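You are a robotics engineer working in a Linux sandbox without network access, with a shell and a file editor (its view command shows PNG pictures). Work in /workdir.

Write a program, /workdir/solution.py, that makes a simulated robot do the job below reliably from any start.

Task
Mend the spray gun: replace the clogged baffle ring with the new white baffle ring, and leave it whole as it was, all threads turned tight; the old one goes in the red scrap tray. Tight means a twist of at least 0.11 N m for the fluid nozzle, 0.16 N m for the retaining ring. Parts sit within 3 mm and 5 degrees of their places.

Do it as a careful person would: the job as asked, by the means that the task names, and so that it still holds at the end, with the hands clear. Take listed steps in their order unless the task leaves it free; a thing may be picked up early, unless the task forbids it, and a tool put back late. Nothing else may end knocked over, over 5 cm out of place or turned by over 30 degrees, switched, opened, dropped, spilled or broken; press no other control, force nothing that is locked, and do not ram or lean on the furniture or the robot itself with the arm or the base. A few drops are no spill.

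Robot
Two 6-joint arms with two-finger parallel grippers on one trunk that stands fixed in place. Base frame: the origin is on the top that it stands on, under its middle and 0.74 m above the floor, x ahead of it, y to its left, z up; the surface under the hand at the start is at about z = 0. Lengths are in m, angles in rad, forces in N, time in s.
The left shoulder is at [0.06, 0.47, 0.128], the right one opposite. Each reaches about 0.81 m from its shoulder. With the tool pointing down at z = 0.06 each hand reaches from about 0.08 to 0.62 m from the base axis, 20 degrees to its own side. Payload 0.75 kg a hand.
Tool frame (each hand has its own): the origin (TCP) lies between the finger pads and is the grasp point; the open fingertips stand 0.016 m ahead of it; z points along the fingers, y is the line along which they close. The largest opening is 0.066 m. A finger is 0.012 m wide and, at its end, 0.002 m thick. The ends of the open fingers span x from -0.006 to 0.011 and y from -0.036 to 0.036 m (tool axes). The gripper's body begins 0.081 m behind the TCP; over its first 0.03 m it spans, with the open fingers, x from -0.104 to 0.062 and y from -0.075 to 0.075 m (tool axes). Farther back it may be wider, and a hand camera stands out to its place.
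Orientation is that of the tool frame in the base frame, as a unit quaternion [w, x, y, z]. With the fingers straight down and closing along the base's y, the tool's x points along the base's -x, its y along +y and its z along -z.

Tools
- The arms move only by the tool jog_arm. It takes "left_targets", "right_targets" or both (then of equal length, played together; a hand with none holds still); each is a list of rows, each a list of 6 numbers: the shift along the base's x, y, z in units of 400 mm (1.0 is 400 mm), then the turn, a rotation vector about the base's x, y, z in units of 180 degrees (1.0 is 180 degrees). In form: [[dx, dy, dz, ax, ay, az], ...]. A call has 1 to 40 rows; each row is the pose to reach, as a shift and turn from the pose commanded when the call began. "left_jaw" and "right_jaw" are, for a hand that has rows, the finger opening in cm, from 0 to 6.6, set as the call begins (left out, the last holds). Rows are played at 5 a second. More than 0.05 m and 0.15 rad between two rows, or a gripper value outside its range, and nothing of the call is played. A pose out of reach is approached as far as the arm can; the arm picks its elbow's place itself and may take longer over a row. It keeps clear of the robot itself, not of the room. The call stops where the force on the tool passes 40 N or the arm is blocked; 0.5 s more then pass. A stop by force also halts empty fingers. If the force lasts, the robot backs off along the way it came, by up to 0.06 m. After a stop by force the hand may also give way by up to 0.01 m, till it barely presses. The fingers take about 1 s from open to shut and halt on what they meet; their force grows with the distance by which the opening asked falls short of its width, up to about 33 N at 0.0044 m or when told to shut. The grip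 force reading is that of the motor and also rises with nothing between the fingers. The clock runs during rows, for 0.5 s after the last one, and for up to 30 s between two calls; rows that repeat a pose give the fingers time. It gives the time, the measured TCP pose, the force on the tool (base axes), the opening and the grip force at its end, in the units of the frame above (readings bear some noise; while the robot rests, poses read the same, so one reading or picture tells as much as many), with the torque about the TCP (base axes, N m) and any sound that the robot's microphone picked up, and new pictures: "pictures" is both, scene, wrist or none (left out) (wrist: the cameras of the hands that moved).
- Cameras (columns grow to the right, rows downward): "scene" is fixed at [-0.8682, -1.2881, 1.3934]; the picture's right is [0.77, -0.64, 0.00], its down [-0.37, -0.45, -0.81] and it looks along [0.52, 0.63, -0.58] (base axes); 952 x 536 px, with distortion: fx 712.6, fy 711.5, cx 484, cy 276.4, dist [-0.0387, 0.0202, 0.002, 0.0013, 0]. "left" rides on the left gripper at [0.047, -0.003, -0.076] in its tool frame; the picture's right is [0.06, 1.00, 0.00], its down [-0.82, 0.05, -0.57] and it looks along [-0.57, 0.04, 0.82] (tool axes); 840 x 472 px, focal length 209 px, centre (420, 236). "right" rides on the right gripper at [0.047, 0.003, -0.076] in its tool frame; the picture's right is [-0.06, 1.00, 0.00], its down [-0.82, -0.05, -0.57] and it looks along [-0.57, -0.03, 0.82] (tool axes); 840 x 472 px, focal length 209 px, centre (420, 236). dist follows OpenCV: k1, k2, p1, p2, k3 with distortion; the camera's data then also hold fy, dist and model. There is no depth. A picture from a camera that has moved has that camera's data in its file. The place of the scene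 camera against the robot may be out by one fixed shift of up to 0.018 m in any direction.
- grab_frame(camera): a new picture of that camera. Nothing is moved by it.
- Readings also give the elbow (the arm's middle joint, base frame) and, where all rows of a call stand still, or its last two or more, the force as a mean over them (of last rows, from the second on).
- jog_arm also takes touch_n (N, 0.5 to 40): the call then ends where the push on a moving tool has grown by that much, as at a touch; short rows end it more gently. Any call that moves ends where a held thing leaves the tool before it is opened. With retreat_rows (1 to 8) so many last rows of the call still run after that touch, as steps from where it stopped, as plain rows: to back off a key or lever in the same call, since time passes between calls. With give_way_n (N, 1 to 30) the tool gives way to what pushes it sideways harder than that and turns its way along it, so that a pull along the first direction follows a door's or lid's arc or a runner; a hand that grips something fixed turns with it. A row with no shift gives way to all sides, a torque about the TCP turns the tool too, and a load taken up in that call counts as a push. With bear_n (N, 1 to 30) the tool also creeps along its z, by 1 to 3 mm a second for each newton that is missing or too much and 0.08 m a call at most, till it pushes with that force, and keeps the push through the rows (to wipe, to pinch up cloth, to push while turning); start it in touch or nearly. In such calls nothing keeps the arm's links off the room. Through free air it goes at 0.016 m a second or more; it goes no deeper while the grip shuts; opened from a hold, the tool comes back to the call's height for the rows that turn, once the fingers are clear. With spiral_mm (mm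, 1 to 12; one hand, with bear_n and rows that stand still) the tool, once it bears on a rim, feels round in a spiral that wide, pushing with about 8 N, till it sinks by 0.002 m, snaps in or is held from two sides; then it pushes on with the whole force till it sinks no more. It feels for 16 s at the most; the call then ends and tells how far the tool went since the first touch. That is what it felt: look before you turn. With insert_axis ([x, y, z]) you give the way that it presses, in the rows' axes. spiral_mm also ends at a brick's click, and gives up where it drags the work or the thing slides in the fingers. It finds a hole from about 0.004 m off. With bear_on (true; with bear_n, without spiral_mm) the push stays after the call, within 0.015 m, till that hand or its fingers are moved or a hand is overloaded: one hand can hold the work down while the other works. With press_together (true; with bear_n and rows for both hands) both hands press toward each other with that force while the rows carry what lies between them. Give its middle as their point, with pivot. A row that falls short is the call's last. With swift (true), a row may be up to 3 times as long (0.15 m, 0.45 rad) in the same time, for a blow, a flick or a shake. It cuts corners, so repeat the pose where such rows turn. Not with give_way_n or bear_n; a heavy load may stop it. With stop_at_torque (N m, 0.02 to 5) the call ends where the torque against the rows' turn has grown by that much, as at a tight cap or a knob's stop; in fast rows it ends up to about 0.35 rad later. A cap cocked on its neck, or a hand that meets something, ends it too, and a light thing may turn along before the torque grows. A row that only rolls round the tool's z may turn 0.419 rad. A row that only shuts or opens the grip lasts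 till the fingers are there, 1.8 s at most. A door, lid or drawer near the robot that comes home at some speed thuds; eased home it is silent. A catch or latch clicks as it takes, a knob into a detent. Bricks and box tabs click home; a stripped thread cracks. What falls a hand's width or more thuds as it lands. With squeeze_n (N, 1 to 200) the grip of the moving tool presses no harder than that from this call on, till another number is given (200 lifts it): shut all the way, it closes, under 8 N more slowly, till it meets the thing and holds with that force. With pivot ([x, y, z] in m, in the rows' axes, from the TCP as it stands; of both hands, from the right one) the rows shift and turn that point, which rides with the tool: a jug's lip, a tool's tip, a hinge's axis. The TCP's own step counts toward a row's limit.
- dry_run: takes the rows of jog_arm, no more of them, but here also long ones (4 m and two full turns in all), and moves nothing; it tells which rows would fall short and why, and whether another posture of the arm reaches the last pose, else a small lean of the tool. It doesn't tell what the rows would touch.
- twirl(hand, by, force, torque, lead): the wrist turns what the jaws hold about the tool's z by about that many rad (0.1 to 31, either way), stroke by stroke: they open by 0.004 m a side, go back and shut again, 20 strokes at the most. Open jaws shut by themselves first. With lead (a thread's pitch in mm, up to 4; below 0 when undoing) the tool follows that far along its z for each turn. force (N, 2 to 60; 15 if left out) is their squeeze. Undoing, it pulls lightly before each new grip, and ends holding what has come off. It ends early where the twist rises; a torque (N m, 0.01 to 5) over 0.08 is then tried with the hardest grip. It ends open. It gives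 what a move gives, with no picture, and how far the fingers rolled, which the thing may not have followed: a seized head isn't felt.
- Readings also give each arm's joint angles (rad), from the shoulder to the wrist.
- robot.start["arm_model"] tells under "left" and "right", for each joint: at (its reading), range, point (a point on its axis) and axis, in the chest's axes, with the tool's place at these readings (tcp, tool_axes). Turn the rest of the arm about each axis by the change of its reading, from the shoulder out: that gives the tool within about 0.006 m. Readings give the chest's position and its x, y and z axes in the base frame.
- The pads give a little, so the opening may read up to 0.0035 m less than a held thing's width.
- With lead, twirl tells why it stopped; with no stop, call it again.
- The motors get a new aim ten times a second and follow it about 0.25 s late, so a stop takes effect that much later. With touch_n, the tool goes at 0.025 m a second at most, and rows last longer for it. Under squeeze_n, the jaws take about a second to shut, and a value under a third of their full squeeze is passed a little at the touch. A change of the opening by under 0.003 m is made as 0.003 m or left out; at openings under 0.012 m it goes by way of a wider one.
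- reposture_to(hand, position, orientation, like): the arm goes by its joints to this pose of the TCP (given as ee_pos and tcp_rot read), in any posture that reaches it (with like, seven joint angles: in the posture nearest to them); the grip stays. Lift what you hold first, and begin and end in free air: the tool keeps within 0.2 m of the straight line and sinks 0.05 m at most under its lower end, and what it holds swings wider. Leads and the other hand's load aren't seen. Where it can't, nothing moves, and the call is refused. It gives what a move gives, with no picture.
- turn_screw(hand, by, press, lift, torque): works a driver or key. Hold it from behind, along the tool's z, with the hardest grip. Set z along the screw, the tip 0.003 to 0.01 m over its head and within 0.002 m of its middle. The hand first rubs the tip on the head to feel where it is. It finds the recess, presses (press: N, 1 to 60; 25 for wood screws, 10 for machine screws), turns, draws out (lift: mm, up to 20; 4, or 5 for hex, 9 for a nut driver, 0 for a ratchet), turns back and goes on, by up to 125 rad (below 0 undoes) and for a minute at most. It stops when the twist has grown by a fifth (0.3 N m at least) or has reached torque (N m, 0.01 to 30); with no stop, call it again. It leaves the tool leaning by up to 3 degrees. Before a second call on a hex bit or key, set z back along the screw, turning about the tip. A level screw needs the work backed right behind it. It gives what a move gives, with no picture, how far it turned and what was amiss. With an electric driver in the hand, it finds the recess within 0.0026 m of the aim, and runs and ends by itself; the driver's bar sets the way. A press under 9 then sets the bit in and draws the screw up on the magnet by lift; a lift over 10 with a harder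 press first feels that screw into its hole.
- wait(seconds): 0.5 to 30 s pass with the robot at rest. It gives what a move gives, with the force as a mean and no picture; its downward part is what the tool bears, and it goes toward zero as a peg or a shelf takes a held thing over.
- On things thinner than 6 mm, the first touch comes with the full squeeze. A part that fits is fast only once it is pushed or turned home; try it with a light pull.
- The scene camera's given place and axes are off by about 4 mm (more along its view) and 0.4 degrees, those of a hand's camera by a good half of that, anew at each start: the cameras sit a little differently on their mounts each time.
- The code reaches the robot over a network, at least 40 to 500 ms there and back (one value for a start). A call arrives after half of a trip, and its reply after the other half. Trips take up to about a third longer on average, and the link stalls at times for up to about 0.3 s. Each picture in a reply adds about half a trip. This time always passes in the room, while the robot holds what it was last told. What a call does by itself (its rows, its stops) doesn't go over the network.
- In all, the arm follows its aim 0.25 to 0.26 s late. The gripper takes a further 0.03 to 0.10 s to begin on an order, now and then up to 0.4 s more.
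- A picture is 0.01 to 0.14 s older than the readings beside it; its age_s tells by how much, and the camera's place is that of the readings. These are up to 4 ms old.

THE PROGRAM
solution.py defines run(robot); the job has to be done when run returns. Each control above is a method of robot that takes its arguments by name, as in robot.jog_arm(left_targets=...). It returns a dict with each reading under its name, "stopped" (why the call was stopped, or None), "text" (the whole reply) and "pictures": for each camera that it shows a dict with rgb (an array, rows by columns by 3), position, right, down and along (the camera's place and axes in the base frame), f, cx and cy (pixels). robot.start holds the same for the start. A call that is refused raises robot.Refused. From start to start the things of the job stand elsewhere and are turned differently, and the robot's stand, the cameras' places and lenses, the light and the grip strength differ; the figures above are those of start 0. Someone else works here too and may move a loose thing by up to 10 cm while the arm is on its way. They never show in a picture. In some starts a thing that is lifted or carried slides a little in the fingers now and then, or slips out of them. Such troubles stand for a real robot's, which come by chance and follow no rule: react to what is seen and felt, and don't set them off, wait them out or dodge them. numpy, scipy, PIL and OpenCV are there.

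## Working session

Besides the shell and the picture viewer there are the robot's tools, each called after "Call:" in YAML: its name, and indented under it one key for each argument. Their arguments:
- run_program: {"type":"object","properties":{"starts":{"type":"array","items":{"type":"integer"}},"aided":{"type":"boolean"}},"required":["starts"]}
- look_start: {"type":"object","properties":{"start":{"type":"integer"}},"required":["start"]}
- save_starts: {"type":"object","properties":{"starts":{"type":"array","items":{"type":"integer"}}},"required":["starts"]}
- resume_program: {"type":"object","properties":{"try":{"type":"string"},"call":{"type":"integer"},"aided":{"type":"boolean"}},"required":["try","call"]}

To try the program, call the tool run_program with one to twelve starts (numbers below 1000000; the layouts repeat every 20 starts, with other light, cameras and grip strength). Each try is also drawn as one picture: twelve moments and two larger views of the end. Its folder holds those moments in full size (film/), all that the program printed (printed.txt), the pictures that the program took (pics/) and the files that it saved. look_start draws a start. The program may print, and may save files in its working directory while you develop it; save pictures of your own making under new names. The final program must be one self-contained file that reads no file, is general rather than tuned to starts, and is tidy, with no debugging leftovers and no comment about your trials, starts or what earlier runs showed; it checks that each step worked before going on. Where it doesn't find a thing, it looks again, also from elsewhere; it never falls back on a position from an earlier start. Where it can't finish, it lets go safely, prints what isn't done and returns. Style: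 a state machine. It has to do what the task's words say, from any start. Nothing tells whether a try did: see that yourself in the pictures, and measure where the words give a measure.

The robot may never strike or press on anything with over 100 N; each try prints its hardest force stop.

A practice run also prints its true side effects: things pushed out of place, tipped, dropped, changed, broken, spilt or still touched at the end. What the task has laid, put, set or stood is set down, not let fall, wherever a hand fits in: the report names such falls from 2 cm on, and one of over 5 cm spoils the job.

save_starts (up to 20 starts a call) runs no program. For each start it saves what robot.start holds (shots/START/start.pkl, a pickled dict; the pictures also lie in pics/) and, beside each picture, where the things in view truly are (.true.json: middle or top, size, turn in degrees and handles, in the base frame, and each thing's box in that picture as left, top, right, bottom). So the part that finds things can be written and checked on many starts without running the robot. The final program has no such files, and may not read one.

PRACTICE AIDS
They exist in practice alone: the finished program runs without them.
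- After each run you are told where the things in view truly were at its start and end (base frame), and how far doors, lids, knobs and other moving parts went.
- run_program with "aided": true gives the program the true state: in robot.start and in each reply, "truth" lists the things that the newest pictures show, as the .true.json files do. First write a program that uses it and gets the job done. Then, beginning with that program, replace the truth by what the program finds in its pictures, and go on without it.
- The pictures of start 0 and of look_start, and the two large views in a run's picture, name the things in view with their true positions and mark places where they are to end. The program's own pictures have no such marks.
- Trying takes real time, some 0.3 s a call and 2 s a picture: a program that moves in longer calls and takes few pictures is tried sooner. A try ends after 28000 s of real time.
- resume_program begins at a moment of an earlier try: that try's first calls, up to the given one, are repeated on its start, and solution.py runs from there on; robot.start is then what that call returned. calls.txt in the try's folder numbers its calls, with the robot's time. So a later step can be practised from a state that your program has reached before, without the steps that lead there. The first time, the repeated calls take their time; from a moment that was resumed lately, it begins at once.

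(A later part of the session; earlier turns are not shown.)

```bash
cd /workdir; cat src/45_eye.py; sed -n 1,260p src/50_shop.py
```

```text
class Hand(Arm):
    """An arm with its camera. The arm's readings are off by an amount that depends on its posture,
    so the hand keeps its corrections station by station."""

    GIVE = [0, 1.5 * DEG, 2 * DEG, 1.5 * MM, 0.4 * MM, 1.2 * MM]       # how a part may settle between the pads

    def __init__(self, robot, side):
        super().__init__(robot, side)
        self.mount, self.mounts = MOUNTS[side], []
        self.station, self.corrections = None, {}
        self.bearing = self.error                               # the error at the last thorough look
        self.part = self.held = None                            # what it holds, and its body in the tool frame
        self.slid = False

    @property
    def camera(self):
        return self.pose @ self.mount

    def switch(self, station):
        self.corrections[self.station] = self.error, self.sag.copy()
        self.station = station
        self.error, self.sag = self.corrections.get(station, (self.error, self.sag))

    def view(self):
        """A new picture, with the fingers and what they hold measured and covered."""
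        view = View(self.robot.grab_frame(camera=self.side)['pictures'][self.side])
        view.cover_fingers(self.mount, self.gap)
        if self.held:
            self.measure_held(view)
            view.cover(self.mount, self.held)
        return view

    def calibrate(self):
        """Find how the camera sits on its mount from the outline of the open fingers. Light and background
        can mislead, so this tells of success only once two pictures agree."""
        view = self.view()
        view.covered[:] = 0
        fingers = Body([Finger(1, self.gap), Finger(-1, self.gap)], Pose())
        mount = view.fit(MOUNTS[self.side], Pose(), slack(0.15, 0.15, 2, 3), [fingers], COARSE)
        if fingers.seen(0.6, 20):
            self.mounts.append((fingers.support / fingers.edges, mount))
            share, self.mount = max(self.mounts, key=lambda entry: entry[0])
            return share > 0.85 and sum(np.linalg.norm(other.t - self.mount.t) < MM for _, other in self.mounts) > 1
        return False

    def hold(self, part, pose):
        """Note that the fingers have shut on a part that lay at a pose."""
        inside = part.squared(self.pose.inv() @ pose)
        self.part, self.held, self.slid = part, Body(part.body(pose).solids, inside, self.GIVE), False
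        self.held.prior = inside

    def measure_held(self, view):
        """Follow the held part as it settles between the pads; where it fits badly, see if it has slid."""
        def sought(solids, pose, reach, prior=None):
            reach = np.array([0, 0, 0, reach[0], 0, reach[1]]) * MM
            twist, score = view.search(self.mount, [Body(solids, pose)], reach, slack(1, 1, 0.7, 1))
            body = Body(solids, pose.nudged(twist), self.GIVE)
            body.prior = prior or body.pose
            return score, body

        def fitted(body):
            view.fit(Pose(), self.mount, slack(), [body], FINE)
            return body

        pose, shape, middle = self.held.pose, self.part.shape, Pose(t=self.held.pose(self.part.middle))
        body = fitted(sought(self.held.solids, pose, (2, 1), self.held.prior)[1])
        if not body.seen(0.7, 15):
            stayed = fitted(sought(shape, body.pose, (2, 2))[1])
            swung = [middle @ Pose(rot([0, angle * DEG, 0])) @ middle.inv() @ pose for angle in range(-42, 43, 6)]
            moved = fitted(max((sought(shape, other, (12, 12)) for other in swung), key=lambda guess: guess[0])[1])
            if moved.seen(0.65, 20) and moved.support / moved.edges > stayed.support / (stayed.edges + 1) + 0.33:
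                body, self.slid = moved, True
        if body.seen(0.4, 12):
            self.held = body

    def locate(self, view, station, known=None, sure=False):
        """Look for a station all over a picture. Gives its pose or None, and corrects the tool's tilt and height.
        `sure` tells that the pose at which it was known before is beyond doubt."""
        self.error = self.error * [1, 1, 0, 0, 0, 1]
        guesses, fits = [], []
        for patch in view.blobs(self.camera, station.colour, station.mark[2], 150)[:4]:
            centre = np.median(patch, axis=0)
            on_bench = 0.03 < centre[0] < 0.47 and abs(centre[1]) < 0.55
            if on_bench and (not known or np.linalg.norm(centre - known.t) < 0.22):
                for yaw in np.arange(0, station.period, 10 * DEG):
                    body = Body(station.solids, Pose.upright(*centre - rot(UP * yaw) @ station.mark, yaw))
                    twist, score = view.search(self.camera, [body], slack(xy=48), slack(xy=6), span=4.5)
                    guesses.append((score, body.pose.nudged(twist)))
        guesses = [pose for _, pose in sorted(guesses, key=lambda guess: -guess[0])[:6]]
        play = slack(3, 0, 0, 6)
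        for pose in guesses + ([known] if known else []):
            body = Body(station.solids, pose, slack(0, 10, 40))
            body.pose = pose.nudged(view.search(self.camera, [body], slack(0, 6, 16), slack(0, 2, 2), span=2)[0])
            tool = view.fit(self.pose, self.mount, play, [body], MEDIUM if pose is known else COARSE[2:])
            if body.seen(0.38, 25):
                surprise = ((tool.twist_from(self.pose) / (play + 1e-3)) ** 2).sum()
                crowned = view.search(tool @ self.mount, [Body(station.crown, body.pose)], slack(xy=12), slack(xy=1))[1]
                as_before = sure and abs(wrap(body.pose.yaw - known.yaw, station.period)) < 20 * DEG
                merit = 60 * max(0, crowned) + 20 * as_before + 5 * (pose is known) - 2 * surprise
                fits.append((body.support - 0.4 * body.edges + merit, body.pose, tool))
        if not fits:
            return None
        _, pose, tool = max(fits, key=lambda fit: fit[0])
        self.error = self.bearing = tool.twist_from(self.read)
        return pose


# ---------------------------------------------------------------- workshop

PLAY = {FINE[0]: slack(0.15, 0.3, 1, 1), MEDIUM[0]: slack(1, 1, 3, 3), COARSE[0]: slack(3, 2, 12, 6)}


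class Workshop:
    """The two hands, what is known of the things on the bench, and how to look at them."""

    CRUISE = 0.24
    LEAFLET_TOP, LEAFLET_SLOPE = 0.265, 0.36
    FIXTURES = [(np.array(top), radius) for *top, radius in           # the robot's mast and the feet of its arms
                [(0, 0, 0.08, 0.05), (-0.02, 0, 0.7, 0.025), (0, 0.47, 0.17, 0.09), (0, -0.47, 0.17, 0.09)]]
    LOOKOUTS = [(0.18, 0.12, 0), (0.18, 0.3, 0), (0.32, 0.2, 0), (0.2, 0.0, 60), (0.25, 0.25, 90), (0.1, 0.25, 0)]

    def __init__(self, robot):
        self.robot = robot
        self.right, self.left = self.hands = Hand(robot, 'right'), Hand(robot, 'left')
        self.bodies = {BENCH: Body([], Pose())}     # station or part: its body
        self.places = {}                            # part: its station, the hand that holds it, or None if lost
        self.leads = collections.defaultdict(list)  # part: where it was lost, and has seemed to be since
        self.search_heading = 0.0                   # changes after each search in vain
        self.sure = set()                           # the stations on which a part has been seen
        self.leaflet = np.zeros((0, 2))             # points of the bench that the upright leaflet shuts off

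    def other(self, hand):
        return self.left if hand is self.right else self.right

    def parts_at(self, place):
        return [part for part in self.places if self.places[part] is place]

    def note(self, part, place, pose):
        self.places[part], self.bodies[part] = place, part.body(pose)

    def middle(self, part):
        return self.bodies[part].pose(part.middle)

    def neighbours(self, part):
        """The other parts that lie about, or did when they were last seen."""
        return [other for other in self.places if other is not part and self.bodies[other].pose.t[2] < 0.05]

    def on_gun(self, z, yaw=0.0):
        return self.bodies[GUN].pose @ Pose.upright(0, 0, z, yaw)

    def head(self, but):
        """The bodies that make up the gun's head, but for one part."""
        parts = self.parts_at(GUN)
        stem = Body(POST if parts else NECK, self.bodies[GUN].pose)
        return [stem] + [self.bodies[part] for part in parts if part is not but]

    def pin(self):
        return self.bodies[BOARD].pose(PIN)

    def support(self, point):
        """Where a part at a point of the bench would belong, and at what height it would lie."""
        for station in (BOARD, TRAY, GUN):
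            plate, local = station.solids[0], self.bodies[station].pose.inv()(point)
            if station is BOARD and np.linalg.norm((local - PIN)[:2]) < 6 * MM:
                return BOARD, PIN[2]
            if (plate.low < local)[:2].all() and (local < plate.high)[:2].all():
                return BENCH if station is GUN else station, station.floor
        return BENCH, 0.0

    def clearance(self, part, point):
        """The room between a part at a point of the bench and the other things there."""
        others = [(self.middle(other), other.radius) for other in self.neighbours(part)] + self.FIXTURES
        if part is not NEW_BAFFLE:
            others.append((self.pin(), PIN_RADIUS))
        if self.support(point)[0] is BENCH and len(self.leaflet):
            others.append((self.leaflet[np.linalg.norm(self.leaflet - point[:2], axis=1).argmin()], 20 * MM))
        return min(np.linalg.norm(middle[:2] - point[:2]) - radius for middle, radius in others) - part.radius

    # -- looking

    def shift(self, station, pose):
        """Note a station's new pose. What is on it goes along."""
        for part in self.parts_at(station):
            self.bodies[part].pose = pose @ self.bodies[station].pose.inv() @ self.bodies[part].pose
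        self.bodies[station] = Body(station.solids, pose)

    def sight(self, hand, station):
        """Take a picture and place the station by it."""
        if station is BENCH:
            self.level(hand, hand.view())
            return True
        known = self.bodies[station].pose if station in self.bodies else None
        pose = hand.locate(hand.view(), station, known, station in self.sure)
        if pose:
            yaw = known.yaw + wrap(pose.yaw - known.yaw, station.period) if known else pose.yaw
            self.shift(station, Pose.upright(*pose.t, yaw))
        return pose is not None

    def level(self, hand, view):
        """Over the bare bench, what is in sight of the stations tells the hand's tilt and height."""
        bodies = {station: Body(station.solids, self.bodies[station].pose, slack(0, 4, 12))
                  for station in (GUN, BOARD, TRAY)}
        tool = view.fit(hand.pose, hand.mount, slack(1, 0, 0, 3), list(bodies.values()), COARSE)
        if sum(body.support for body in bodies.values()) > 30:
            hand.error = hand.bearing = tool.twist_from(hand.read)
            for station, body in bodies.items():
                if body.seen(0.6, 20):
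                    self.shift(station, body.pose)

    def find_leaflet(self, hand):
        """Level the hand by any station in sight, and note what is seen of the leaflet."""
        view = hand.view()
        any(hand.locate(view, station) for station in (GUN, BOARD, TRAY))
        for patch in view.blobs(hand.camera, 'paper', 0, 3000):
            points = np.unique(patch[:, :2].round(2), axis=0)
            self.leaflet = np.vstack([self.leaflet, points[(abs(points - [0.44, 0]) < [0.17, 0.42]).all(axis=1)]])

    def lookouts(self, hand):
        """Take the hand to one place after another from which it sees its side of the bench."""
        mirror = 1 if hand is self.left else -1
        self.retire(self.other(hand))
        for x, y, heading in self.LOOKOUTS:
            pose = Pose(downward(-mirror * heading * DEG), [x, mirror * y, 0.27])
            if hand.reach(pose) is not None:
                hand.glide(pose)
                yield

    def find(self, hand, station):
        """Look for a station from where the hand is, then from elsewhere."""
        if not any(self.sight(hand, station) for _ in itertools.chain([None], self.lookouts(hand))):
            raise Trouble(f'the {station.name} is not to be seen')

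    def look(self, hand, focus=None, reaches=MEDIUM):
        """Correct the hand's pose against its station; measure the part in focus and tell if it is seen."""
        view, station = hand.view(), hand.station
        if station is BENCH and reaches is COARSE:
            self.level(hand, view)
        base, target = self.bodies[station], [self.bodies[focus]] if focus else []
        if station is GUN:
            others = self.head(focus)
        else:
            others = [self.bodies[part].shadow() for part in self.parts_at(station) if part is not focus]
        fixed, veil = [base] + others, [body.shadow() for body in target]

        def fitted(bodies, schedule, start):
            prior = hand.read.nudged(hand.bearing) if reaches is FINE else hand.pose
            return view.fit(prior, hand.mount, PLAY[reaches[0]], bodies, schedule, start)

        if reaches is FINE:
            tool = fitted(fixed + veil, FINE, hand.pose)
        else:
            starts = [hand.pose, fitted([base] + [body.shadow() for body in others] + veil, reaches, hand.pose)]
            if station is GUN:
                starts[:0] = [self.centre_head(view, start, hand.mount, others + target, reaches is COARSE)
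                              for start in starts]
            options = []
            for start in starts[:3]:
                tool = fitted(fixed + (target if station is GUN else veil), MEDIUM[2:], start)
                merit = sum(body.support - 0.3 * body.edges for body in fixed + target)
                options.append((merit - 2 * len(options), base.seen(0.3, 10), tool))
            _, steady, tool = max(options, key=lambda option: option[0])
            if not steady and station is not BENCH:
                raise Trouble(f'the {station.name} is not where it was')
        seen = False
        if focus:
            body, before = target[0], target[0].pose
            self.aim_at(view, tool @ hand.mount, focus, fixed, reaches is FINE)
            closer = fitted(fixed + target, FINE, tool)
            self.vouch(view, closer @ hand.mount, focus, body)
            share = min(0.4 * focus.contrast, 0.27 if focus.on_side(body.pose) else 1)
            seen = (body.seen(0.3 if station is GUN else share, 12)
                    and (focus is NEW_BAFFLE or np.linalg.norm(self.middle(focus) - self.pin()) > 9 * MM))
            body.slack, body.prior = slack(), None
            tool, body.pose = (closer, body.pose) if seen else (tool, before)
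            self.sure |= {station} if seen else set()
        hand.error = tool.twist_from(hand.read)
        if reaches is not FINE:
            hand.bearing = hand.error
        return seen

    @staticmethod
    def centre_head(view, tool, mount, head, wide):
        """The vice alone leaves the tilt in doubt: swing the tool about its foot till the head fits too."""
        for reach, step, span in [(slack(7, z=6), slack(0.4, z=3), 2)] * wide + [(slack(1.2), slack(0.2), 1)]:
            twist, score = view.search(tool @ mount, head, reach, step, span=span)
            if score > 0.2:
                tool = head[0].pose @ head[0].pose.nudged(twist).inv() @ tool
        return tool

    def aim_at(self, view, camera, part, others, fine):
        """Give a part its slack, and bring its outline close to where the picture shows it."""
        body = self.bodies[part]
        turn = bool(part.period or part.on_side(body.pose)) * (6 if fine else 21)
        if self.places[part] is GUN:
            body.pose = body.prior = Pose.upright(*self.on_gun(max(body.pose.t[2], part.home - MM)).t, body.pose.yaw)
            body.slack = slack(0.5, turn, 0.2, 0.7 if fine else 2)
            reach = slack(0, turn, 0.5, 1.5 if fine else 6)
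        else:
            body.slack = slack(0, turn, 3, 0.3)
            reach = slack(0, turn, 2 if fine else 10, 0)
        twist, _ = view.search(camera, [body], reach, slack(1, 3, 0.5, 0.5), others)
        body.pose = body.pose.nudged(twist)
        if not fine:
            body.pose = self.vary(view, camera, part, body.pose, others)
        if body.prior:
            body.prior = Pose.upright(*body.prior.t, body.pose.yaw)
        elif abs(body.pose.tilt - part.posture(body.pose)) > 5 * DEG:
            body.slack = slack(3, turn, 3, 1.5)

    def variants(self, part, pose):
        """A part's pose, and others that look much like it: turned about its axis, or leaning on an edge."""
        if part.on_side(pose):
            return [pose]
        poses = [pose] + [pose @ Pose.upright(0, 0, 0, yaw) for yaw in np.arange(30, part.period / DEG - 20, 30) * DEG]
        point = pose(part.middle)
        z = self.support(point)[1]
        if point[2] < 0.05 and any(self.support(point + out)[1] > z for out in circle(12) * (part.radius + 4 * MM)):
            flat = part.settled(pose, z)
            poses += [flat] + [part.resting(rot(axis * 16 * DEG) @ flat.R, np.r_[point[:2], z]) for axis in circle(8)]
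        return poses

    def vary(self, view, camera, part, pose, others):
        """The variant of a part's pose that fits a picture best."""
        options = []
        for variant in self.variants(part, pose):
            reach = slack(0, 15 * bool(part.period), 1 + 30 * np.linalg.norm(variant.R[:, 2] - pose.R[:, 2]))
            twist, score = view.search(camera, [part.body(variant)], reach, slack(1, 3, 0.7), others)
            options.append((score, pose) if variant is pose else (score - 0.04, variant.nudged(twist)))
        return max(options, key=lambda option: option[0])[1]

    @staticmethod
    def vouch(view, camera, part, body):
        """The shiny nozzle mirrors the bench, which makes its edges faint: there its grey cone counts too."""
        if part is NOZZLE and body.pose.t[2] < 0.05:
            weight, radius = (8, 20 * MM) if part.on_side(body.pose) else (20, 10 * MM)
            cone, around = body.pose(UP * 21 * MM) + circle(24) * 2 * MM, body.pose(UP * 13 * MM) + circle(24) * radius
            body.support += weight * (view.island(camera, cone, around) - 0.4)

    def watch(self, hand, part, reaches=MEDIUM):
        """Look, and insist on seeing the part."""
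        if not self.look(hand, part, reaches) and not self.look(hand, part, COARSE):
            self.doubt(part)
            raise Trouble(f'the {part.name} is not where it was')

    def doubt(self, part):
        """Note that a part was missed. On the gun, that may happen once before it counts as lost."""
        if self.places[part] is not GUN or self.leads[part]:
            self.places[part] = None
        self.leads[part] = self.leads[part] or [self.bodies[part].pose.t]

    def spot(self, hand, part, near=False):
        """Search the bench under the camera for a part, or just near to where it was, and note how it lies."""
        view, camera, guesses, fits = hand.view(), hand.camera, {tilt: [] for tilt in part.postures}, []
        scenery = [self.bodies[GUN].shadow()]
        self.cover_known(view, camera, part)
        centre = self.middle(part) if near else (camera.t + hand.pose.t) / 2
        for tile in grid(slack(xy=30 if near else 150), slack(xy=30)):
            point = centre + tile[3:]
            point[2] = self.support(point)[1]
            for R in part.turns():
                body = part.body(part.resting(R, point))
                twist, score = view.search(camera, [body], slack(xy=16), slack(xy=2), scenery, span=1.5)
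                guesses[part.posture(body.pose)].append((score, R, point + twist[3:]))
        guesses[0] += [(score, np.eye(3), point) for score, _, point in guesses.get(180 * DEG, [])]
        for candidates in guesses.values():
```

```bash
cd /workdir; sed -n 261,560p src/50_shop.py
```

```text
            taken = []
            for _, R, point in sorted(candidates, key=lambda guess: -guess[0]):
                if len(taken) == 6:
                    break
                if self.plausible(part, point) and sum(np.linalg.norm(point - other) < 6 * MM for other in taken) < 2:
                    taken.append(point)
                    body = part.body(part.resting(R, np.r_[point[:2], self.support(point)[1]]))
                    turn = 20 * bool(part.period or part.on_side(body.pose))
                    twist, _ = view.search(camera, [body], slack(0, turn, 4), slack(1, 5, 0.8), scenery)
                    body.pose = self.vary(view, camera, part, body.pose.nudged(twist), scenery)
                    body.slack = slack(0, turn / 4, 3, 3)
                    view.fit(hand.pose, hand.mount, slack(), [body] + scenery, FINE)
                    self.vouch(view, camera, part, body)
                    if body.seen(0.5 * part.contrast, 24):
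                        as_before = 3 * near * body.pose.R[:, 2] @ self.bodies[part].pose.R[:, 2]
                        fits.append((body.support - 0.4 * part.contrast * body.edges + as_before, body.pose))
        if fits:
            pose = max(fits, key=lambda fit: fit[0])[1]
            place, z = self.support(pose(part.middle))
            ray, level = pose(part.middle) - camera.t, part.resting(pose.R, UP * z)(part.middle)[2]
            self.note(part, place, pose.shifted(ray * ((level - camera.t[2]) / ray[2] - 1)))
        return bool(fits)

    def plausible(self, part, point):
        """Whether a part can have come to lie at a point of the bench. Only scrap gets near the tray's walls."""
        by_tray = (abs(self.bodies[TRAY].pose.inv()(point)) < TRAY.solids[0].high + 8 * MM)[:2].all()
        return (0 < point[0] < 0.5 and abs(point[1]) < 0.6 and self.clearance(part, point) > -8 * MM
                and (part is OLD_BAFFLE or not by_tray))

    def cover_known(self, view, camera, part):
        """Mask the edges that belong to other things than the part."""
        for station in (BOARD, TRAY, GUN):
            view.paint(camera.inv()(self.bodies[station].pose(station.solids[0].hull)), None)
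        for other in self.neighbours(part):
            view.paint(camera.inv()(self.bodies[other].pose(other.hull)), edge=5)
        for patch in view.blobs(camera, 'paper', 0, 3000):
            if np.median(patch[:, 0]) > 0.35:
                view.paint(camera.inv()(patch))
        if part is not NEW_BAFFLE:
            pin = [self.pin() + circle(8) * PIN_RADIUS + UP * z for z in (-6 * MM, 6 * MM)]
            view.paint(camera.inv()(np.vstack(pin)), edge=5)

    def review(self, hand):
        """See that the parts at the hand's station are still in their places; look round for those that are not."""
        for part in self.parts_at(hand.station):
            if not self.look(hand, part, COARSE) and self.bodies[part].edges > 25 and not self.spot(hand, part):
                self.places[part] = None

    def confirm(self, hand, part):
        """Look at a spotted part from other sides till two views agree on how it lies."""
        def agree(first, second):
            along = first.R[:, 2] @ second.R[:, 2]
            symmetric = part.on_side(first) and 180 * DEG in part.postures
            near = np.linalg.norm(first(part.middle) - second(part.middle)) < 0.02
            return near and max(along, -along * symmetric) > 0.75

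        earlier = []
        for _ in range(4):
            earlier.append(self.bodies[part].pose)
            if not (self.hover(hand, self.middle(part), hand.pose.yaw + 90 * DEG) and self.spot(hand, part, near=True)):
                break
            if any(agree(self.bodies[part].pose, pose) for pose in earlier):
                return True
        return False

    def gain(self, shots, part, body, share):
        """How much better some views of the gun's head are explained with a part's body on it than without.
        An edge counts for it if more than a share of it is found."""
        total = 0.0
        for (view, camera), (sign, extra) in itertools.product(shots, [(1, [body]), (-1, [])]):
            bodies = [Body(other.solids, other.pose, other.slack) for other in extra + self.head(part)]
            view.fit(camera, Pose(), slack(), bodies, FINE)
            total += sign * sum(other.support - share * other.edges for other in bodies)
        return total

    def on_head(self, hand, part):
        """See whether a lost part has slid back onto the gun's head."""
        yaw = self.bodies[part].pose.yaw
        for z in np.arange(part.rest, part.clear, 10 * MM):
            self.note(part, GUN, Pose.upright(*self.on_gun(z).t, yaw))
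            if (self.look(hand, part, COARSE) and self.bodies[part].seen(0.47, 20)
                    and self.gain([(hand.view(), hand.camera)], part, self.bodies[part], 0.4) > 4):
                return True
        return False

    def perched(self, hand, part, share):
        """See from several sides whether a lost part hangs askew on the gun's head, and note how."""
        start, shots = hand.pose, []
        for forward, aside in [(0, 0), (0.03, 0.045), (0.03, -0.045), (-0.02, 0.045), (-0.02, -0.045)]:
            tool = start.shifted(rot(UP * start.yaw) @ [forward, aside, abs(aside) / 2])
            if not shots or len(shots) < 3 and self.ease(hand, tool) < 5:
                hand.glide(tool)
                self.look(hand, reaches=COARSE)
                shots.append((hand.view(), hand.camera))
        gain, body = max(((self.gain(shots, part, body, share), body) for body in self.hangings(shots, part)),
                         key=lambda option: option[0])
        self.places[part], self.bodies[part] = PERCH, body
        return len(shots) > 1 and gain > 30 * share

    def hangings(self, shots, part):
        """The likeliest ways in which some views show a part on the gun's head."""
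        def at(pose):
            return Body(part.solids if pose.tilt < 25 * DEG else part.figure, pose, slack(1, 1, 0.4, 0.4))

        centre, head, guesses = self.on_gun((part.home + part.clear) / 2 + 3 * MM).t + part.middle, self.head(part), []
        reach = slack(xy=18, z=(part.clear - part.home) / 2 / MM + 6)
        for tilt in np.array([8, 20, 34, 50, 68, 90, 115, 140, 165]) * DEG:
            for axis in circle(int(4 + 14 * np.sin(tilt))):
                R = rot(axis * tilt) @ rot(UP * self.bodies[part].pose.yaw)
                pose = Pose(R, centre - R @ part.middle)
                twist, score = search(shots, [at(pose)], reach, slack(xy=3, z=3), span=3)
                guesses.append((score, pose.nudged(twist)))
        for _, pose in sorted(guesses, key=lambda guess: -guess[0])[:10]:
            for reach, step in [(slack(8, 8, 2, 2), slack(8, 8, 1, 2)), (slack(3, 3, 1, 1), slack(3, 3, 0.5, 1))] * 2:
                pose = pose.nudged(search(shots, [at(pose)], reach, step, head, span=step[5] / MM)[0])
            yield at(pose)

    def searches(self, hand, part, origin):
        """Look for a part ever farther from where it was lost, then with the other hand. Tell each time if it shows."""
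        def take_bearings(seeker):
            self.rise(seeker)
            seeker.jaws(0.066)
            self.visit_gun(seeker, part)

        def scan(seeker, least, most):
            for point in sorted(points, key=lambda point: np.linalg.norm(point - origin)):
                if least <= np.linalg.norm(point - origin) < most and self.hover(seeker, point, self.search_heading):
                    yield self.spot(seeker, part) and self.confirm(seeker, part)

        points = [origin + step[3:] for step in grid(slack(xy=800), slack(xy=100))]
        points = [point for point in points if 0.06 < point[0] < 0.42 and abs(point[1]) < 0.55]
        over_head = np.linalg.norm(origin - self.on_gun(part.clear + 0.02).t) < 0.08
        if over_head or hand.station is None:
            take_bearings(hand)
        yield over_head and self.on_head(hand, part)
        yield from scan(hand, 0, 0.15)
        take_bearings(hand)
        yield self.perched(hand, part, 0.7)
        yield from scan(hand, 0.15, 1)
        take_bearings(self.other(hand))
        yield from scan(self.other(hand), 0, 1)
        take_bearings(hand)
        yield self.perched(hand, part, 0.35)

    def seek(self, hand, part):
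        """Find a lost part. A place where it has twice seemed to be, but could not be taken, is passed over."""
        leads, last = self.leads[part], self.bodies[part].pose
        leads[:] = leads or [last.t]
        for shows in self.searches(hand, part, leads[0]):
            if shows and sum(np.linalg.norm(self.middle(part) - lead) < 0.025 for lead in leads[1:]) < 2:
                leads.append(self.middle(part))
                return
            self.note(part, None, last)
        del leads[1:]
        self.search_heading += 135 * DEG
        raise Trouble(f'the {part.name} is nowhere to be seen')

    # -- getting about

    @staticmethod
    def first_in_reach(hand, R, points):
        for point in points:
            joints = hand.reach(Pose(R, point))
            if joints is not None and joints[2] > 0.55:
                return Pose(R, point)
        return None

    def aloft(self, hand, pose):
        """A pose at cruising height, drawn in toward the shoulder where the arm is too short."""
        above, inward = np.r_[pose.t[:2], self.CRUISE], unit((hand.shoulder - pose.t) * [1, 1, 0])
        points = [above + back * inward for back in np.arange(0, 0.13, 0.015)]
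        return self.first_in_reach(hand, pose.R, points) or Pose(pose.R, above)

    def rise(self, hand):
        """Go straight up, out of harm's way, as far as the arm reaches."""
        heights = np.arange(self.CRUISE, hand.pose.t[2] + 0.005, -0.005)
        target = self.first_in_reach(hand, hand.pose.R, [[*hand.pose.t[:2], z] for z in heights])
        if target:
            hand.glide(target)
        target = self.aloft(hand, hand.pose)
        if hand.station is BENCH and hand.pose.t[2] < self.CRUISE - 0.015 and hand.reach(target) is not None:
            hand.glide(target)

    @staticmethod
    def travel(hand, pose):
        """Go to a pose without sinking before the hand is over it."""
        over = Pose(pose.R, [*pose.t[:2], hand.pose.t[2]])
        if over.t[2] > pose.t[2] and np.linalg.norm(over.t - hand.pose.t) > 0.04 and hand.reach(over) is not None:
            hand.glide(over)
        hand.glide(pose)

    def retire(self, hand):
        """Take a hand to its own side of the bench."""
        home = hand.shoulder * [0, 0.9, 0] + [0.25, 0, 0.29]
        if np.linalg.norm(hand.pose.t - home) > 0.04:
            self.rise(hand)
            hand.switch(None)
            hand.glide(Pose(downward(0), home))

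    def visit(self, hand, station, vantage):
        """Go to the pose `vantage()` over a station, and take bearings there."""
        if hand.station is not station:
            self.retire(self.other(hand))
            self.rise(hand)
            hand.switch(station)
        elif np.linalg.norm((vantage().t - hand.pose.t)[:2]) > 0.01:
            self.rise(hand)
        for _ in range(3):
            self.travel(hand, vantage())
            self.find(hand, station)
            if np.linalg.norm(vantage().t - hand.pose.t) < 0.035:
                return
        raise Trouble(f'the {hand.side} hand does not get over the {station.name}')

    def hover(self, hand, point, heading):
        """Bring the hand to a new view of a point of the bench, and tell if it could: as low, as near to a heading
        and as straight over the point as there is room."""
        def shows(camera):
            across, down, depth = camera.inv()(point * [1, 1, 0])
            fresh = hand.station is not BENCH or np.linalg.norm(camera.t - hand.camera.t) > 0.04
            return fresh and abs(across) < depth and -0.85 * depth < down < -0.25 * depth

        shifts = [shift for shift in grid(slack(xy=120), slack(xy=40))[:, 3:] if np.linalg.norm(shift) <= 0.12]
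        options = itertools.product(shifts, (0.1, 0.16, self.CRUISE), np.array([0, 1, -1, 2, -2, 3, -3, 4]) * 45 * DEG)
        for shift, z, turn in sorted(options, key=lambda way: np.linalg.norm(way[0]) + way[1] + 0.01 * abs(way[2])):
            low, high = (Pose(downward(heading + turn), [*(point + shift)[:2], level]) for level in (z, self.CRUISE))
            if (shows(low @ hand.mount) and not self.crowding(low, RING)
                    and self.ease(hand, low) + self.ease(hand, high) < 3):
                self.retire(self.other(hand))
                self.rise(hand)
                hand.switch(BENCH)
                hand.glide(high)
                hand.glide(low)
                self.level(hand, hand.view())
                return True
        return False

    def lean_over(self, hand, pose, lean):
        """Go to `pose(lean)`. Leaning forward changes the arm's error much, so take bearings on the way."""
        for between in np.arange(10 * DEG, lean - 2 * DEG, 12 * DEG):
            hand.glide(pose(between))
            self.look(hand, reaches=COARSE)
        hand.glide(pose(lean))

    def ease(self, hand, pose):
        """What speaks against a tool pose: an elbow or a wrist near its stops, or standing out
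        toward the end of the bench. Infinite out of reach."""
        joints = hand.reach(pose)
        if joints is None:
            return np.inf
        excess = [abs(joints[2] - 1.7) - 0.9, abs(joints[5]) - 2.6, joints[4] - 2.05,
                  10 * (abs(hand.elbow(joints)[1]) - 0.55), 10 * (abs(pose(UP * -0.12)[1]) - 0.41)]
        return 10 * np.maximum(excess, 0).sum()

    def strain_at_gun(self, hand, pose):
        """`ease`, and how badly the camera sees the vice: it is best seen to one side of the hand,
        and leaves the picture as the camera's side of the hand goes down."""
        aslant = abs(wrap(pose.yaw - self.bodies[GUN].pose.yaw - np.pi))
        return self.ease(hand, pose) + abs(aslant - 90 * DEG) / (45 * DEG) + 10 * max(0, -pose.R[2, 0] - 0.25)

    def stance(self, hand, part):
        """The heading and the least lean with which a hand works on a part at the gun."""
        best = (np.inf,)
        for lean in np.array([0, -8, 8, -16, 16, -24, 24, -32, -40]) * DEG:
            for heading in HEADINGS if best[0] > abs(lean) / (8 * DEG) else []:
                pose = Pose(downward(heading, lean), self.on_gun(part.clear + 0.04).t)
                best = min(best, (self.strain_at_gun(hand, pose) + abs(lean) / (8 * DEG), heading, lean))
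        if best[0] == np.inf:
            raise Trouble(f'the gun is out of reach for the {hand.side} arm')
        return best[1:]

    def visit_gun(self, hand, part):
        stance = self.stance(hand, part)
        self.visit(hand, GUN, lambda: Pose(downward(*stance), self.on_gun(part.clear + 0.04).t))
        return stance

    def crowding(self, pose, part):
        """How far the gripper at a pose cuts into a margin around the gun, the other parts, the leaflet
        and the robot's own posts."""
        half = part.width / 2 / MM + 7
        probes = [[3, half, 14, 4], [2, half + 6, -4, 10], [0, half + 14, -22, 16], [0, 65, -95, 15], [50, 0, -85, 20],
                  [-92, 0, -97, 16], [-55, 0, -97, 16], [0, 0, -150, 40], [0, 0, -200, 45]]
        probes = np.array(probes + [[x, -y, z, r] for x, y, z, r in probes[:4]]) * MM
        points = pose(probes[:, :3])
        gun = self.bodies[GUN].pose
        posts = [(gun([x * MM, 0, top * MM]), radius * MM)
                 for x, top, radius in [(0, 191, 25), (22, 125, 22), (-40, 112, 20), (-82, 112, 50), (-130, 95, 22)]]
        posts += [(np.r_[self.middle(other)[:2], self.bodies[other].pose(other.hull)[:, 2].max()], other.radius)
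                  for other in self.neighbours(part)]
        posts.append((self.pin() + UP * 7 * MM, PIN_RADIUS * (part is not NEW_BAFFLE)))
        posts = self.FIXTURES + ([] if self.places.get(part) is PERCH else posts)
        gaps = [np.maximum(np.linalg.norm((points - top)[:, :2], axis=1) - radius, points[:, 2] - top[2])
                for top, radius in posts]
        if len(self.leaflet):
            feet = points[:, None, :2] - points[:, None, 2:] * [self.LEAFLET_SLOPE, 0]
            nearest = np.linalg.norm(feet - self.leaflet, axis=2).min(axis=1)
            gaps.append(np.maximum(nearest, points[:, 2] - self.LEAFLET_TOP))
        return max(0, 12 * MM - (gaps - probes[:, 3]).min()) / (3 * MM)
```

```bash
cd /workdir; cat src/60_job.py
```

```text
# --------------------------------------------------------------------- job

class Job(Workshop):
    """The steps of the job. Each first sees whether it is still needed, so it can be begun again."""

    CARRY_N, TURN_N = 25, 200           # squeeze
    CRAMPED = 6                         # crowding at which the hand would touch something
    STROKE = 2.6                        # the wrist rolls this far to either side of its middle

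    def survey(self):
        for hand in self.hands:
            hand.anchor(Pose(downward(0), hand.read.t))
            hand.jaws(0.066)
        for hand in self.hands:
            if not any(hand.calibrate() for _ in itertools.chain([None], self.lookouts(hand))) and not hand.mounts:
                raise Trouble(f'the {hand.side} camera does not show its fingers')
            self.find_leaflet(hand)
        self.find(self.right, GUN)
        self.find(self.right, BOARD)
        self.retire(self.left)
        self.find(self.left, TRAY)
        for part in (OLD_BAFFLE, NOZZLE, CAP, RING):
            self.note(part, GUN, self.on_gun(part.home))
        self.visit(self.right, BOARD, lambda: Pose(downward(0), self.bodies[BOARD].pose.t + UP * 0.2))
        self.find_leaflet(self.right)
        board = self.bodies[BOARD]
        self.right.glide(Pose(downward(0), board.pose.t + UP * 0.12))
        self.look(self.right, reaches=COARSE)
        view = self.right.view()
        ends = view.project(self.right.camera.inv()(board.pose([PIN, PIN * [-1, -1, 1]])))
        wood = view.sample(cv2.blur(view.material('wood'), (9, 9)), ends[None])[0]
        board.pose = board.pose @ Pose.upright(0, 0, 0, np.pi * wood.argmin())
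        self.note(NEW_BAFFLE, BOARD, board.pose @ Pose(t=PIN))
        self.review(self.right)

    # -- grasping and setting down

    def grip(self, hand, part, squeeze):
        try:
            hand.jaws(0, squeeze)
        except Trouble:                     # a part that swings square between the pads stops the call
            hand.jaws(0, squeeze)
        if not -2.8 * MM < hand.gap - part.width < 2 * MM:
            hand.jaws(part.width + 14 * MM)
            self.doubt(part)
            raise Trouble(f'the fingers did not shut on the {part.name}')
        self.leads[part].clear()

    def pick(self, hand, part, lean=None):
        """Take a part from where it is and lift it clear. `lean` is given where the part is to go onto the gun."""
        def grasp(lift, most=np.pi):
            return part.grasp(self.bodies[part].pose, heading, min(lean, most), skew).shifted(UP * lift)

        place, skew = self.places[part], None
        if place is hand:
            return
        if place is GUN:
            heading, lean = self.visit_gun(hand, part)
        else:
            cost, heading, lean, skew = self.approach(hand, part, lean)
            if cost == np.inf:
                self.places[part] = None
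                raise Trouble(f'there is no way to take the {part.name}')
            self.visit(hand, GUN if place is PERCH else place, lambda: self.vantage(hand, grasp(0), place))
        hand.jaws(min(0.066, part.width + (24 if skew else 16) * MM))
        if hand.station is not GUN:
            self.lean_over(hand, lambda most: grasp(0.06, most), lean)
        self.watch(hand, part, COARSE)
        if place is BENCH and self.crowding(grasp(0), part) > self.CRAMPED + 1:
            raise Trouble(f'the {part.name} does not lie as it seemed to')
        for lift in (22 * MM, 10 * MM, 0):
            hand.settle(grasp(lift), 2.5 if lift else 1.2)
            self.watch(hand, part)
        hand.settle(grasp(0))
        self.grip(hand, part, self.CARRY_N)
        hand.hold(part, self.bodies[part].pose)
        self.places[part] = hand
        self.lift(hand, part)
        self.check_grip(hand, part)

    def lift(self, hand, part):
        """Raise the held part in small steps till it is clear of what it stood on."""
        start = hand.pose
        way = part.clear - (start @ hand.held.pose).t[2] if hand.station is GUN else 8 * MM
        for lift in np.arange(4 * MM, way + 6 * MM, 6 * MM):
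            hand.trim(start.shifted(UP * lift))
            if hand.pose.t[2] < start.t[2] + lift - 10 * MM:
                self.release(hand, part)
                raise Trouble(f'the {part.name} is stuck')

    def vantage(self, hand, tool, station):
        """The pose from which to come down to a tool pose. The board and the tray are best seen straight down."""
        if station is BENCH:
            return self.aloft(hand, tool)
        return tool.shifted(UP * 0.04) if station is PERCH else Pose(downward(tool.yaw), [*tool.t[:2], 0.2])

    def approach(self, hand, part, gun_lean):
        """The cost, heading, lean and skew for taking a part that lies about: clear of its neighbours, and such
        that it can then be put onto the gun or stood upright."""
        pose, place = self.bodies[part].pose, self.places[part]

        def cost(*way):
            tool = part.grasp(pose, *way)
            inside, high = part.squared(tool.inv() @ pose), self.vantage(hand, tool, place)
            crowding = max(self.crowding(tool.shifted(share * (high.t - tool.t)), part) for share in np.arange(4) / 4)
            if place is BENCH and crowding > self.CRAMPED or hand.reach(high) is None:
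                return np.inf
            total = crowding + self.ease(hand, tool) + 0.2 * abs(wrap(tool.yaw - 0.7)) + 30 * abs(way[2] or 0)
            if gun_lean is None:
                lacking = self.righting(part, inside, -np.pi, np.pi) - self.righting(part, inside)
                total += 8 * abs(lacking) + abs(way[1] + 0.2)
            elif part.period:
                total += self.placing(hand, part, inside)[0]
            return total

        leans = np.array([-37, -25, -12, 0, 15, 30, 45]) * DEG if gun_lean is None else [gun_lean]
        if pose.aslant:
            ways = itertools.product(pose.azimuth + np.array([0, np.pi]), leans, np.arange(-30, 31, 15) * DEG)
        else:
            ways = itertools.product(HEADINGS, leans, [None])
        return min((cost(*way), *way) for way in ways)

    @staticmethod
    def righting(part, inside, least=-39 * DEG, most=45 * DEG):
        """The lean of the tool, within limits, at which a held part stands upright. Scrap may lie either way up."""
        lean = np.arctan2(-inside.R[0, 2], -inside.R[2, 2])
        return np.clip(wrap(lean, np.pi) if part is OLD_BAFFLE else lean, least, most)

    def placing(self, hand, part, inside):
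        """The best of the turns that a held part may have on the gun, as (cost, turn)."""
        return min((self.strain_at_gun(hand, self.on_gun(part.clear + 0.015, yaw) @ inside.inv())
                    + 2 * bool(part.period and yaw), yaw) for yaw in np.arange(0, 2 * np.pi, part.period or 15 * DEG))

    def check_grip(self, hand, part):
        if abs(hand.gap - part.width) > 4 * MM:
            raise Trouble(f'the {part.name} is no longer between the fingers')
        self.bodies[part].pose = hand.pose @ hand.held.pose

    def release(self, hand, part):
        pose = hand.pose @ hand.held.pose
        hand.jaws(part.width + 14 * MM)
        hand.held = None
        if hand.station is GUN and part.rest < pose.t[2] < part.guided:
            pose.t[2] = (pose.t[2] + part.rest) / 2
        station = hand.station
        pose = Pose.upright(*pose.t, pose.yaw) if station is GUN else part.settled(pose, station.floor)
        self.note(part, station, pose)

    def free_spot(self, part, station):
        """A place in a station's frame with room for a part, as near to its usual one as may be."""
        spots = grid([0, 0, 0, 0.085, 0.03, 0], [1, 1, 1, 0.017, 0.015, 1])[:, 3:] if station is BOARD else []
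        usual = np.array([part.spot, 0, 0])

        def cost(spot):
            room = self.clearance(part, self.bodies[station].pose(spot))
            return np.linalg.norm(spot - usual) + 20 * max(0, 10 * MM - room)

        return min([usual, *spots], key=cost) + UP * station.floor

    def bare_spots(self, part):
        """The places of the bench between the arms where a part would lie by itself."""
        spots = grid([0, 0, 0, 0.14, 0.175, 0], slack(1, 1, 35, 1))[:, 3:] + [0.25, 0, 0]
        return [spot for spot in spots if self.clearance(part, spot) > 0.03
                and all(self.support(spot + out)[1] == 0 for out in circle(8) * (part.radius + 0.025))]

    def set_down(self, hand, part, station):
        """Lower the held part onto the floor of a station, as nearly upright as the hand can lean.
        On the bench, it is put where the other hand can take it."""
        def over(lift, spot, heading, most=np.pi):
            R = downward(heading, min(self.righting(part, hand.held.pose), most)) @ hand.held.pose.R
            return part.resting(R, self.bodies[station].pose(spot) + UP * lift) @ hand.held.pose.inv()

        def cost(way):
            tool = over(0, *way)
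            total = self.crowding(tool, part) + self.ease(hand, tool)
            total += self.ease(hand, self.vantage(hand, tool, station))
            if station is TRAY:
                return total + abs(np.cos(tool.yaw - self.bodies[TRAY].pose.yaw))
            if station is BENCH:
                return total + np.linalg.norm(tool.t - self.other(hand).shoulder) / 0.02
            return total + 0.2 * abs(wrap(tool.yaw - 0.7))

        spots = self.bare_spots(part) if station is BENCH else [self.free_spot(part, station)]
        spot, _ = way = min(itertools.product(spots, HEADINGS), key=cost)
        self.visit(hand, station, lambda: self.vantage(hand, over(0, *way), station))
        self.check_grip(hand, part)
        hand.glide(over(0.06, *way, 10 * DEG))
        self.look(hand, reaches=COARSE)
        self.review(hand)
        if self.clearance(part, self.bodies[station].pose(spot)) < 3 * MM:
            raise Trouble(f'the place for the {part.name} is taken')
        lean, askew = self.righting(part, hand.held.pose), hand.held.solids is not part.solids
        if lean > 12 * DEG:
            self.lean_over(hand, lambda most: over(0.04, *way, most), lean)
            self.look(hand, reaches=COARSE)
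        hand.settle(over(0.015, *way), 3)
        self.look(hand)
        for lift in (8 * MM, 3 * MM):
            hand.trim(over(lift, *way))
        self.look(hand, reaches=FINE)
        hand.trim(over(-1.5 * MM, *way), learn=0)
        for _ in range(4 * askew):
            before = hand.pose
            hand.trim(before.shifted(UP * -3 * MM), learn=0)
            if hand.pose.t[2] > before.t[2] - MM:
                break
        self.check_grip(hand, part)
        self.release(hand, part)
        hand.glide(hand.pose.shifted(UP * 0.04))
        if askew or station is BENCH:       # how it has come to lie is to be seen afresh
            self.places[part] = None
        else:
            self.watch(hand, part, COARSE)

    def within_reach(self, hand, part):
        """Whether a hand can take a part about as well as the other one."""
        if self.places[part] in (GUN, *self.hands):
            return self.places[part] is not self.other(hand)
        cost = self.approach(hand, part, None)[0]
        return cost < 8 or cost < self.approach(self.other(hand), part, None)[0] + 8

    def put_away(self, part, station):
        """Bring a part into the tray, or to stand upright on the board, from wherever it is."""
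        hand = self.left if station is TRAY else self.right
        for _ in range(7):
            if self.places[part] is None:
                self.seek(hand, part)
            if self.places[part] is station and (station is TRAY or not part.posture(self.bodies[part].pose)):
                return
            if self.within_reach(hand, part):
                self.pick(hand, part)
                self.set_down(hand, part, station)
            else:
                self.pick(self.other(hand), part)
                self.set_down(self.other(hand), part, BENCH)
        raise Trouble(f'the {part.name} does not stay upright')

    def fit(self, part):
        """Put a part onto the gun's head."""
        hand = self.right
        if self.places[part] is None:
            self.seek(hand, part)
        if self.places[part] is GUN and self.bodies[part].pose.t[2] < part.rest + 3 * MM:
            return
        self.put_away(part, BOARD)
        self.pick(hand, part, self.stance(hand, part)[1])
        yaw = self.placing(hand, part, hand.held.pose)[1]

        def over(z):
            return self.on_gun(z, yaw) @ hand.held.pose.inv()

        def beside(z):
            """From here the held part does not hide the head."""
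            tool = over(z)
            way = rot(UP * tool.yaw) @ [max(0, part.radius + 5 * MM + 0.06 * tool.R[2, 0]), 0, 0]
            return self.first_in_reach(hand, tool.R, [tool.t + way, tool.t + way / 2]) or tool

        def height():
            return (hand.pose @ hand.held.pose).t[2]

        self.visit(hand, GUN, lambda: beside(part.clear + 0.02))
        self.check_grip(hand, part)
        self.look(hand, reaches=COARSE)
        for _ in range(3):
            hand.settle(beside(part.clear + 8 * MM), 3)
            self.look(hand)
            hand.settle(over(part.clear + 8 * MM), 4)
            for _ in range(4):
                self.look(hand, reaches=FINE)
                if hand.miss(over(part.clear)) < 1.6:
                    break
                hand.settle(over(part.clear))
            self.check_grip(hand, part)
            if hand.slid:
                raise Trouble(f'the {part.name} has slid in the fingers')
            catches = 0
            while height() > part.rest + MM and catches < (4 if height() > part.guided else 1):
                before = height()
                hand.trim(over(max(before - 4 * MM, part.rest - 2 * MM)))
                self.look(hand, reaches=FINE)
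                if height() > max(before - 1.5 * MM, part.rest + 1.5 * MM):
                    hand.stir(over(height() - 2 * MM), (1 + 0.5 * catches) * MM)
                    self.look(hand, reaches=FINE)
                catches = catches + 1 if height() > before - 1.5 * MM else 0
            if height() < part.guided:
                self.release(hand, part)
                self.watch(hand, part)
                if self.bodies[part].pose.t[2] > part.rest + 3 * MM:
                    raise Trouble(f'the {part.name} does not settle on the gun')
                return
            for z in np.arange(height() + 4 * MM, part.clear + 0.014, 6 * MM):
                hand.trim(over(z))
        if part is RING:                # a cap that sits askew keeps it off
            self.put_away(RING, BOARD)
            self.put_away(CAP, BOARD)
        raise Trouble(f'the {part.name} does not go onto the gun')

    # -- threads

    def turner(self, part):
        """Bring the hand that can stand straight over the gun to a threaded part."""
        pose = Pose(downward(0), self.on_gun(0.185).t)
        hand = min(self.hands, key=lambda hand: self.ease(hand, pose) + 0.3 * (hand is self.left))
        if hand.station is not GUN:
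            self.visit_gun(hand, part)
        hand.jaws(part.width + 14 * MM)
        self.watch(hand, part, COARSE)
        return hand

    def take_hold(self, hand, part, tips, wrist):
        """Shut the fingers on a part on the gun, with their tips at a height, the wrist at an angle
        and the wrist's axis on the gun's."""
        def centred(lift=0.0):
            return Pose(downward(hand.pose.yaw), self.on_gun(tips + 16 * MM + lift).t)

        if hand.pose.t[2] > centred(0.015).t[2]:
            hand.glide(centred(0.012))
            self.watch(hand, part)
        hand.roll(wrist - hand.joints[5])
        self.watch(hand, part)
        for tolerance in np.linspace(1.8, 4, 6):
            hand.settle(centred())
            self.watch(hand, part, FINE)
            if hand.miss(centred()) < tolerance:
                break
        else:
            raise Trouble(f'the {hand.side} hand does not get around the {part.name}')
        self.grip(hand, part, self.TURN_N)

    def take_thread(self, hand, part, wrist):
        self.take_hold(hand, part, self.bodies[part].pose.t[2] + part.tip, wrist)

    def unscrew(self, part):
        """Turn a part till it has risen off its thread, and a little more."""
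        if self.places[part] is not GUN:
            return
        hand = self.turner(part)
        for _ in range(9):
            before = self.bodies[part].pose.t[2]
            self.take_thread(hand, part, self.STROKE)
            hand.roll(-2 * self.STROKE)
            hand.jaws(part.width + 14 * MM)
            self.watch(hand, part)
            if part.rest - 2 * MM < self.bodies[part].pose.t[2] < before + 0.45 * MM:
                return
        raise Trouble(f'the {part.name} does not come loose')

    def tighten(self, part):
        """Screw a part down in short steps till the twist is well over what counts as tight."""
        hand, efforts = self.turner(part), []
        for _ in range(9):
            self.take_thread(hand, part, -self.STROKE)
            hand.roll(0.05, press=2 * MM)
            twists = [0.0]
            while (hand.joints[5] < self.STROKE and min(twists[-2:]) < 1.55 * part.tight
                   and twists[-1] < 2.3 * part.tight):
                hand.roll(0.04 if twists[-1] > 0.045 else 0.13)
                efforts.append(hand.effort())
                twists.append(efforts[-1] - min(np.median(efforts), 0.06))
            hand.roll(-0.02)
            hand.jaws(part.width + 14 * MM)
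            self.watch(hand, part)
            if np.sort(twists)[-3:].mean() > 1.3 * part.tight:
                if self.bodies[part].pose.t[2] > part.home + 2.5 * MM:
                    raise Trouble(f'the {part.name} binds before it is home')
                return
        raise Trouble(f'the {part.name} does not get tight')

    def askew(self, part):
        return wrap(self.bodies[part].pose.yaw - self.bodies[GUN].pose.yaw, part.period)

    def align(self, part):
        """Turn a part that lies loose on the gun till it stands as the head had it."""
        hand = next((hand for hand in self.hands if hand.station is GUN), None) or self.turner(part)
        for _ in range(5):
            self.watch(hand, part)
            if abs(self.askew(part)) < 2 * DEG:
                return
            tips = part.home + part.tip
            if self.places[RING] is GUN:
                tips = self.bodies[RING].pose.t[2] + RING.height + 4 * MM
            hand = self.turner(RING if self.places[RING] is GUN else part)
            self.take_hold(hand, part, tips, np.clip(hand.joints[5], -2.4, 2.4))
            hand.roll(self.askew(part))
            hand.jaws(RING.width + 14 * MM)
        raise Trouble(f'the {part.name} does not stay straight')

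    def loosen(self, part):
        hand = self.turner(part)
        self.take_thread(hand, part, self.STROKE)
        hand.roll(-np.pi)
        hand.jaws(part.width + 14 * MM)

    def check_cap(self):
        self.watch(self.turner(RING), CAP)
        if abs(self.askew(CAP)) > 4 * DEG:
            raise Trouble(f'the {CAP.name} has turned along with the ring')

    def check_tray(self):
        if self.places[OLD_BAFFLE] is TRAY:
            R = downward(self.approach(self.left, OLD_BAFFLE, None)[1])
            self.visit(self.left, TRAY, lambda: Pose(R, self.middle(OLD_BAFFLE) + UP * 0.2))
            self.left.glide(Pose(R, self.middle(OLD_BAFFLE) + UP * 0.08))
            self.review(self.left)
        self.put_away(OLD_BAFFLE, TRAY)

    def finish(self):
        for hand in self.hands:
            self.retire(hand)

    # -- trouble

    def recover(self):
        """Get the hands free, and note what they no longer hold."""
        for hand in self.hands:
            hand.play([hand.aim])
            for part in self.parts_at(hand):
                pose = hand.pose @ hand.held.pose
                if abs(hand.gap - part.width) > 4 * MM:
                    hand.held = None
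                    self.note(part, None, pose)
                elif hand.station is GUN and pose.t[2] < part.guided:
                    self.release(hand, part)
                else:
                    self.lift(hand, part)
            if not hand.held:
                hand.jaws(min(0.066, hand.gap + 14 * MM))
            self.rise(hand)
            if hand.adrift:
                hand.anchor(hand.read)
            hand.switch(None)
            hand.corrections.clear()
        for part in self.parts_at(PERCH):
            self.places[part] = None

    def attempt(self, step, *arguments):
        """Carry out a step and tell if it worked. If not, say why and get ready for the next."""
        for action, given in [(step, arguments)] + [(Job.recover, ())] * 3:
            try:
                action(self, *given)
                return action is step
            except Exception as trouble:
                print(f'Setback: {trouble}')
        return False

    def lower(self, hand, part, station):
        """Without looking, feel the held part down onto a station and let go."""
        spot = self.bodies[station].pose(self.free_spot(part, station))
        hand.glide(Pose(downward(0), spot + UP * 0.2))
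        hand.switch(station)
        tool = part.resting(downward(0) @ hand.held.pose.R, spot) @ hand.held.pose.inv()
        for lift in (0.03, 0.01, 0):
            hand.settle(tool.shifted(UP * lift))
        self.release(hand, part)

    def give_up(self):
        """Set down what the hands hold, and take them away."""
        for hand, step in itertools.product(self.hands, (Job.set_down, Job.lower)):
            for part in self.parts_at(hand):
                self.attempt(step, hand, part, TRAY if hand is self.left else BOARD)
        self.attempt(Job.finish)


# name: (step, its arguments, the next state, the state to go back to after trouble)
STATES = {
    'find the things': (Job.survey, (), 'unscrew the ring', 'find the things'),
    'unscrew the ring': (Job.unscrew, (RING,), 'take off the ring', 'unscrew the ring'),
    'take off the ring': (Job.put_away, (RING, BOARD), 'take off the cap', 'unscrew the ring'),
    'take off the cap': (Job.put_away, (CAP, BOARD), 'unscrew the nozzle', 'take off the cap'),
    'unscrew the nozzle': (Job.unscrew, (NOZZLE,), 'take off the nozzle', 'unscrew the nozzle'),
    'take off the nozzle': (Job.put_away, (NOZZLE, BOARD), 'scrap the old baffle', 'unscrew the nozzle'),
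    'scrap the old baffle': (Job.put_away, (OLD_BAFFLE, TRAY), 'fit the new baffle', 'scrap the old baffle'),
    'fit the new baffle': (Job.fit, (NEW_BAFFLE,), 'align the new baffle', 'fit the new baffle'),
    'align the new baffle': (Job.align, (NEW_BAFFLE,), 'fit the nozzle', 'fit the new baffle'),
    'fit the nozzle': (Job.fit, (NOZZLE,), 'tighten the nozzle', 'fit the nozzle'),
    'tighten the nozzle': (Job.tighten, (NOZZLE,), 'fit the cap', 'fit the nozzle'),
    'fit the cap': (Job.fit, (CAP,), 'fit the ring', 'fit the cap'),
    'fit the ring': (Job.fit, (RING,), 'align the cap', 'fit the cap'),
    'align the cap': (Job.align, (CAP,), 'tighten the ring', 'fit the cap'),
    'tighten the ring': (Job.tighten, (RING,), 'check the cap', 'fit the ring'),
    'check the cap': (Job.check_cap, (), 'check the tray', 'loosen the ring'),
    'loosen the ring': (Job.loosen, (RING,), 'align the cap', 'loosen the ring'),
    'check the tray': (Job.check_tray, (), 'clear the hands', 'check the tray'),
    'clear the hands': (Job.finish, (), None, 'clear the hands'),
}
PATIENCE = 8        # setbacks in one state


def work(job, state):
    setbacks = collections.Counter()
    while state:
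        step, arguments, following, fallback = STATES[state]
        if job.attempt(step, *arguments):
            state = following
        elif setbacks[state] < PATIENCE:
            setbacks[state] += 1
            state = fallback
        else:
            job.give_up()
            undone = [state]
            while STATES[undone[-1]][2]:
                undone.append(STATES[undone[-1]][2])
            print('Not done:', ', '.join(undone))
            return
    print('The spray gun is mended.')


def run(robot):
    work(Job(robot), 'find the things')
```

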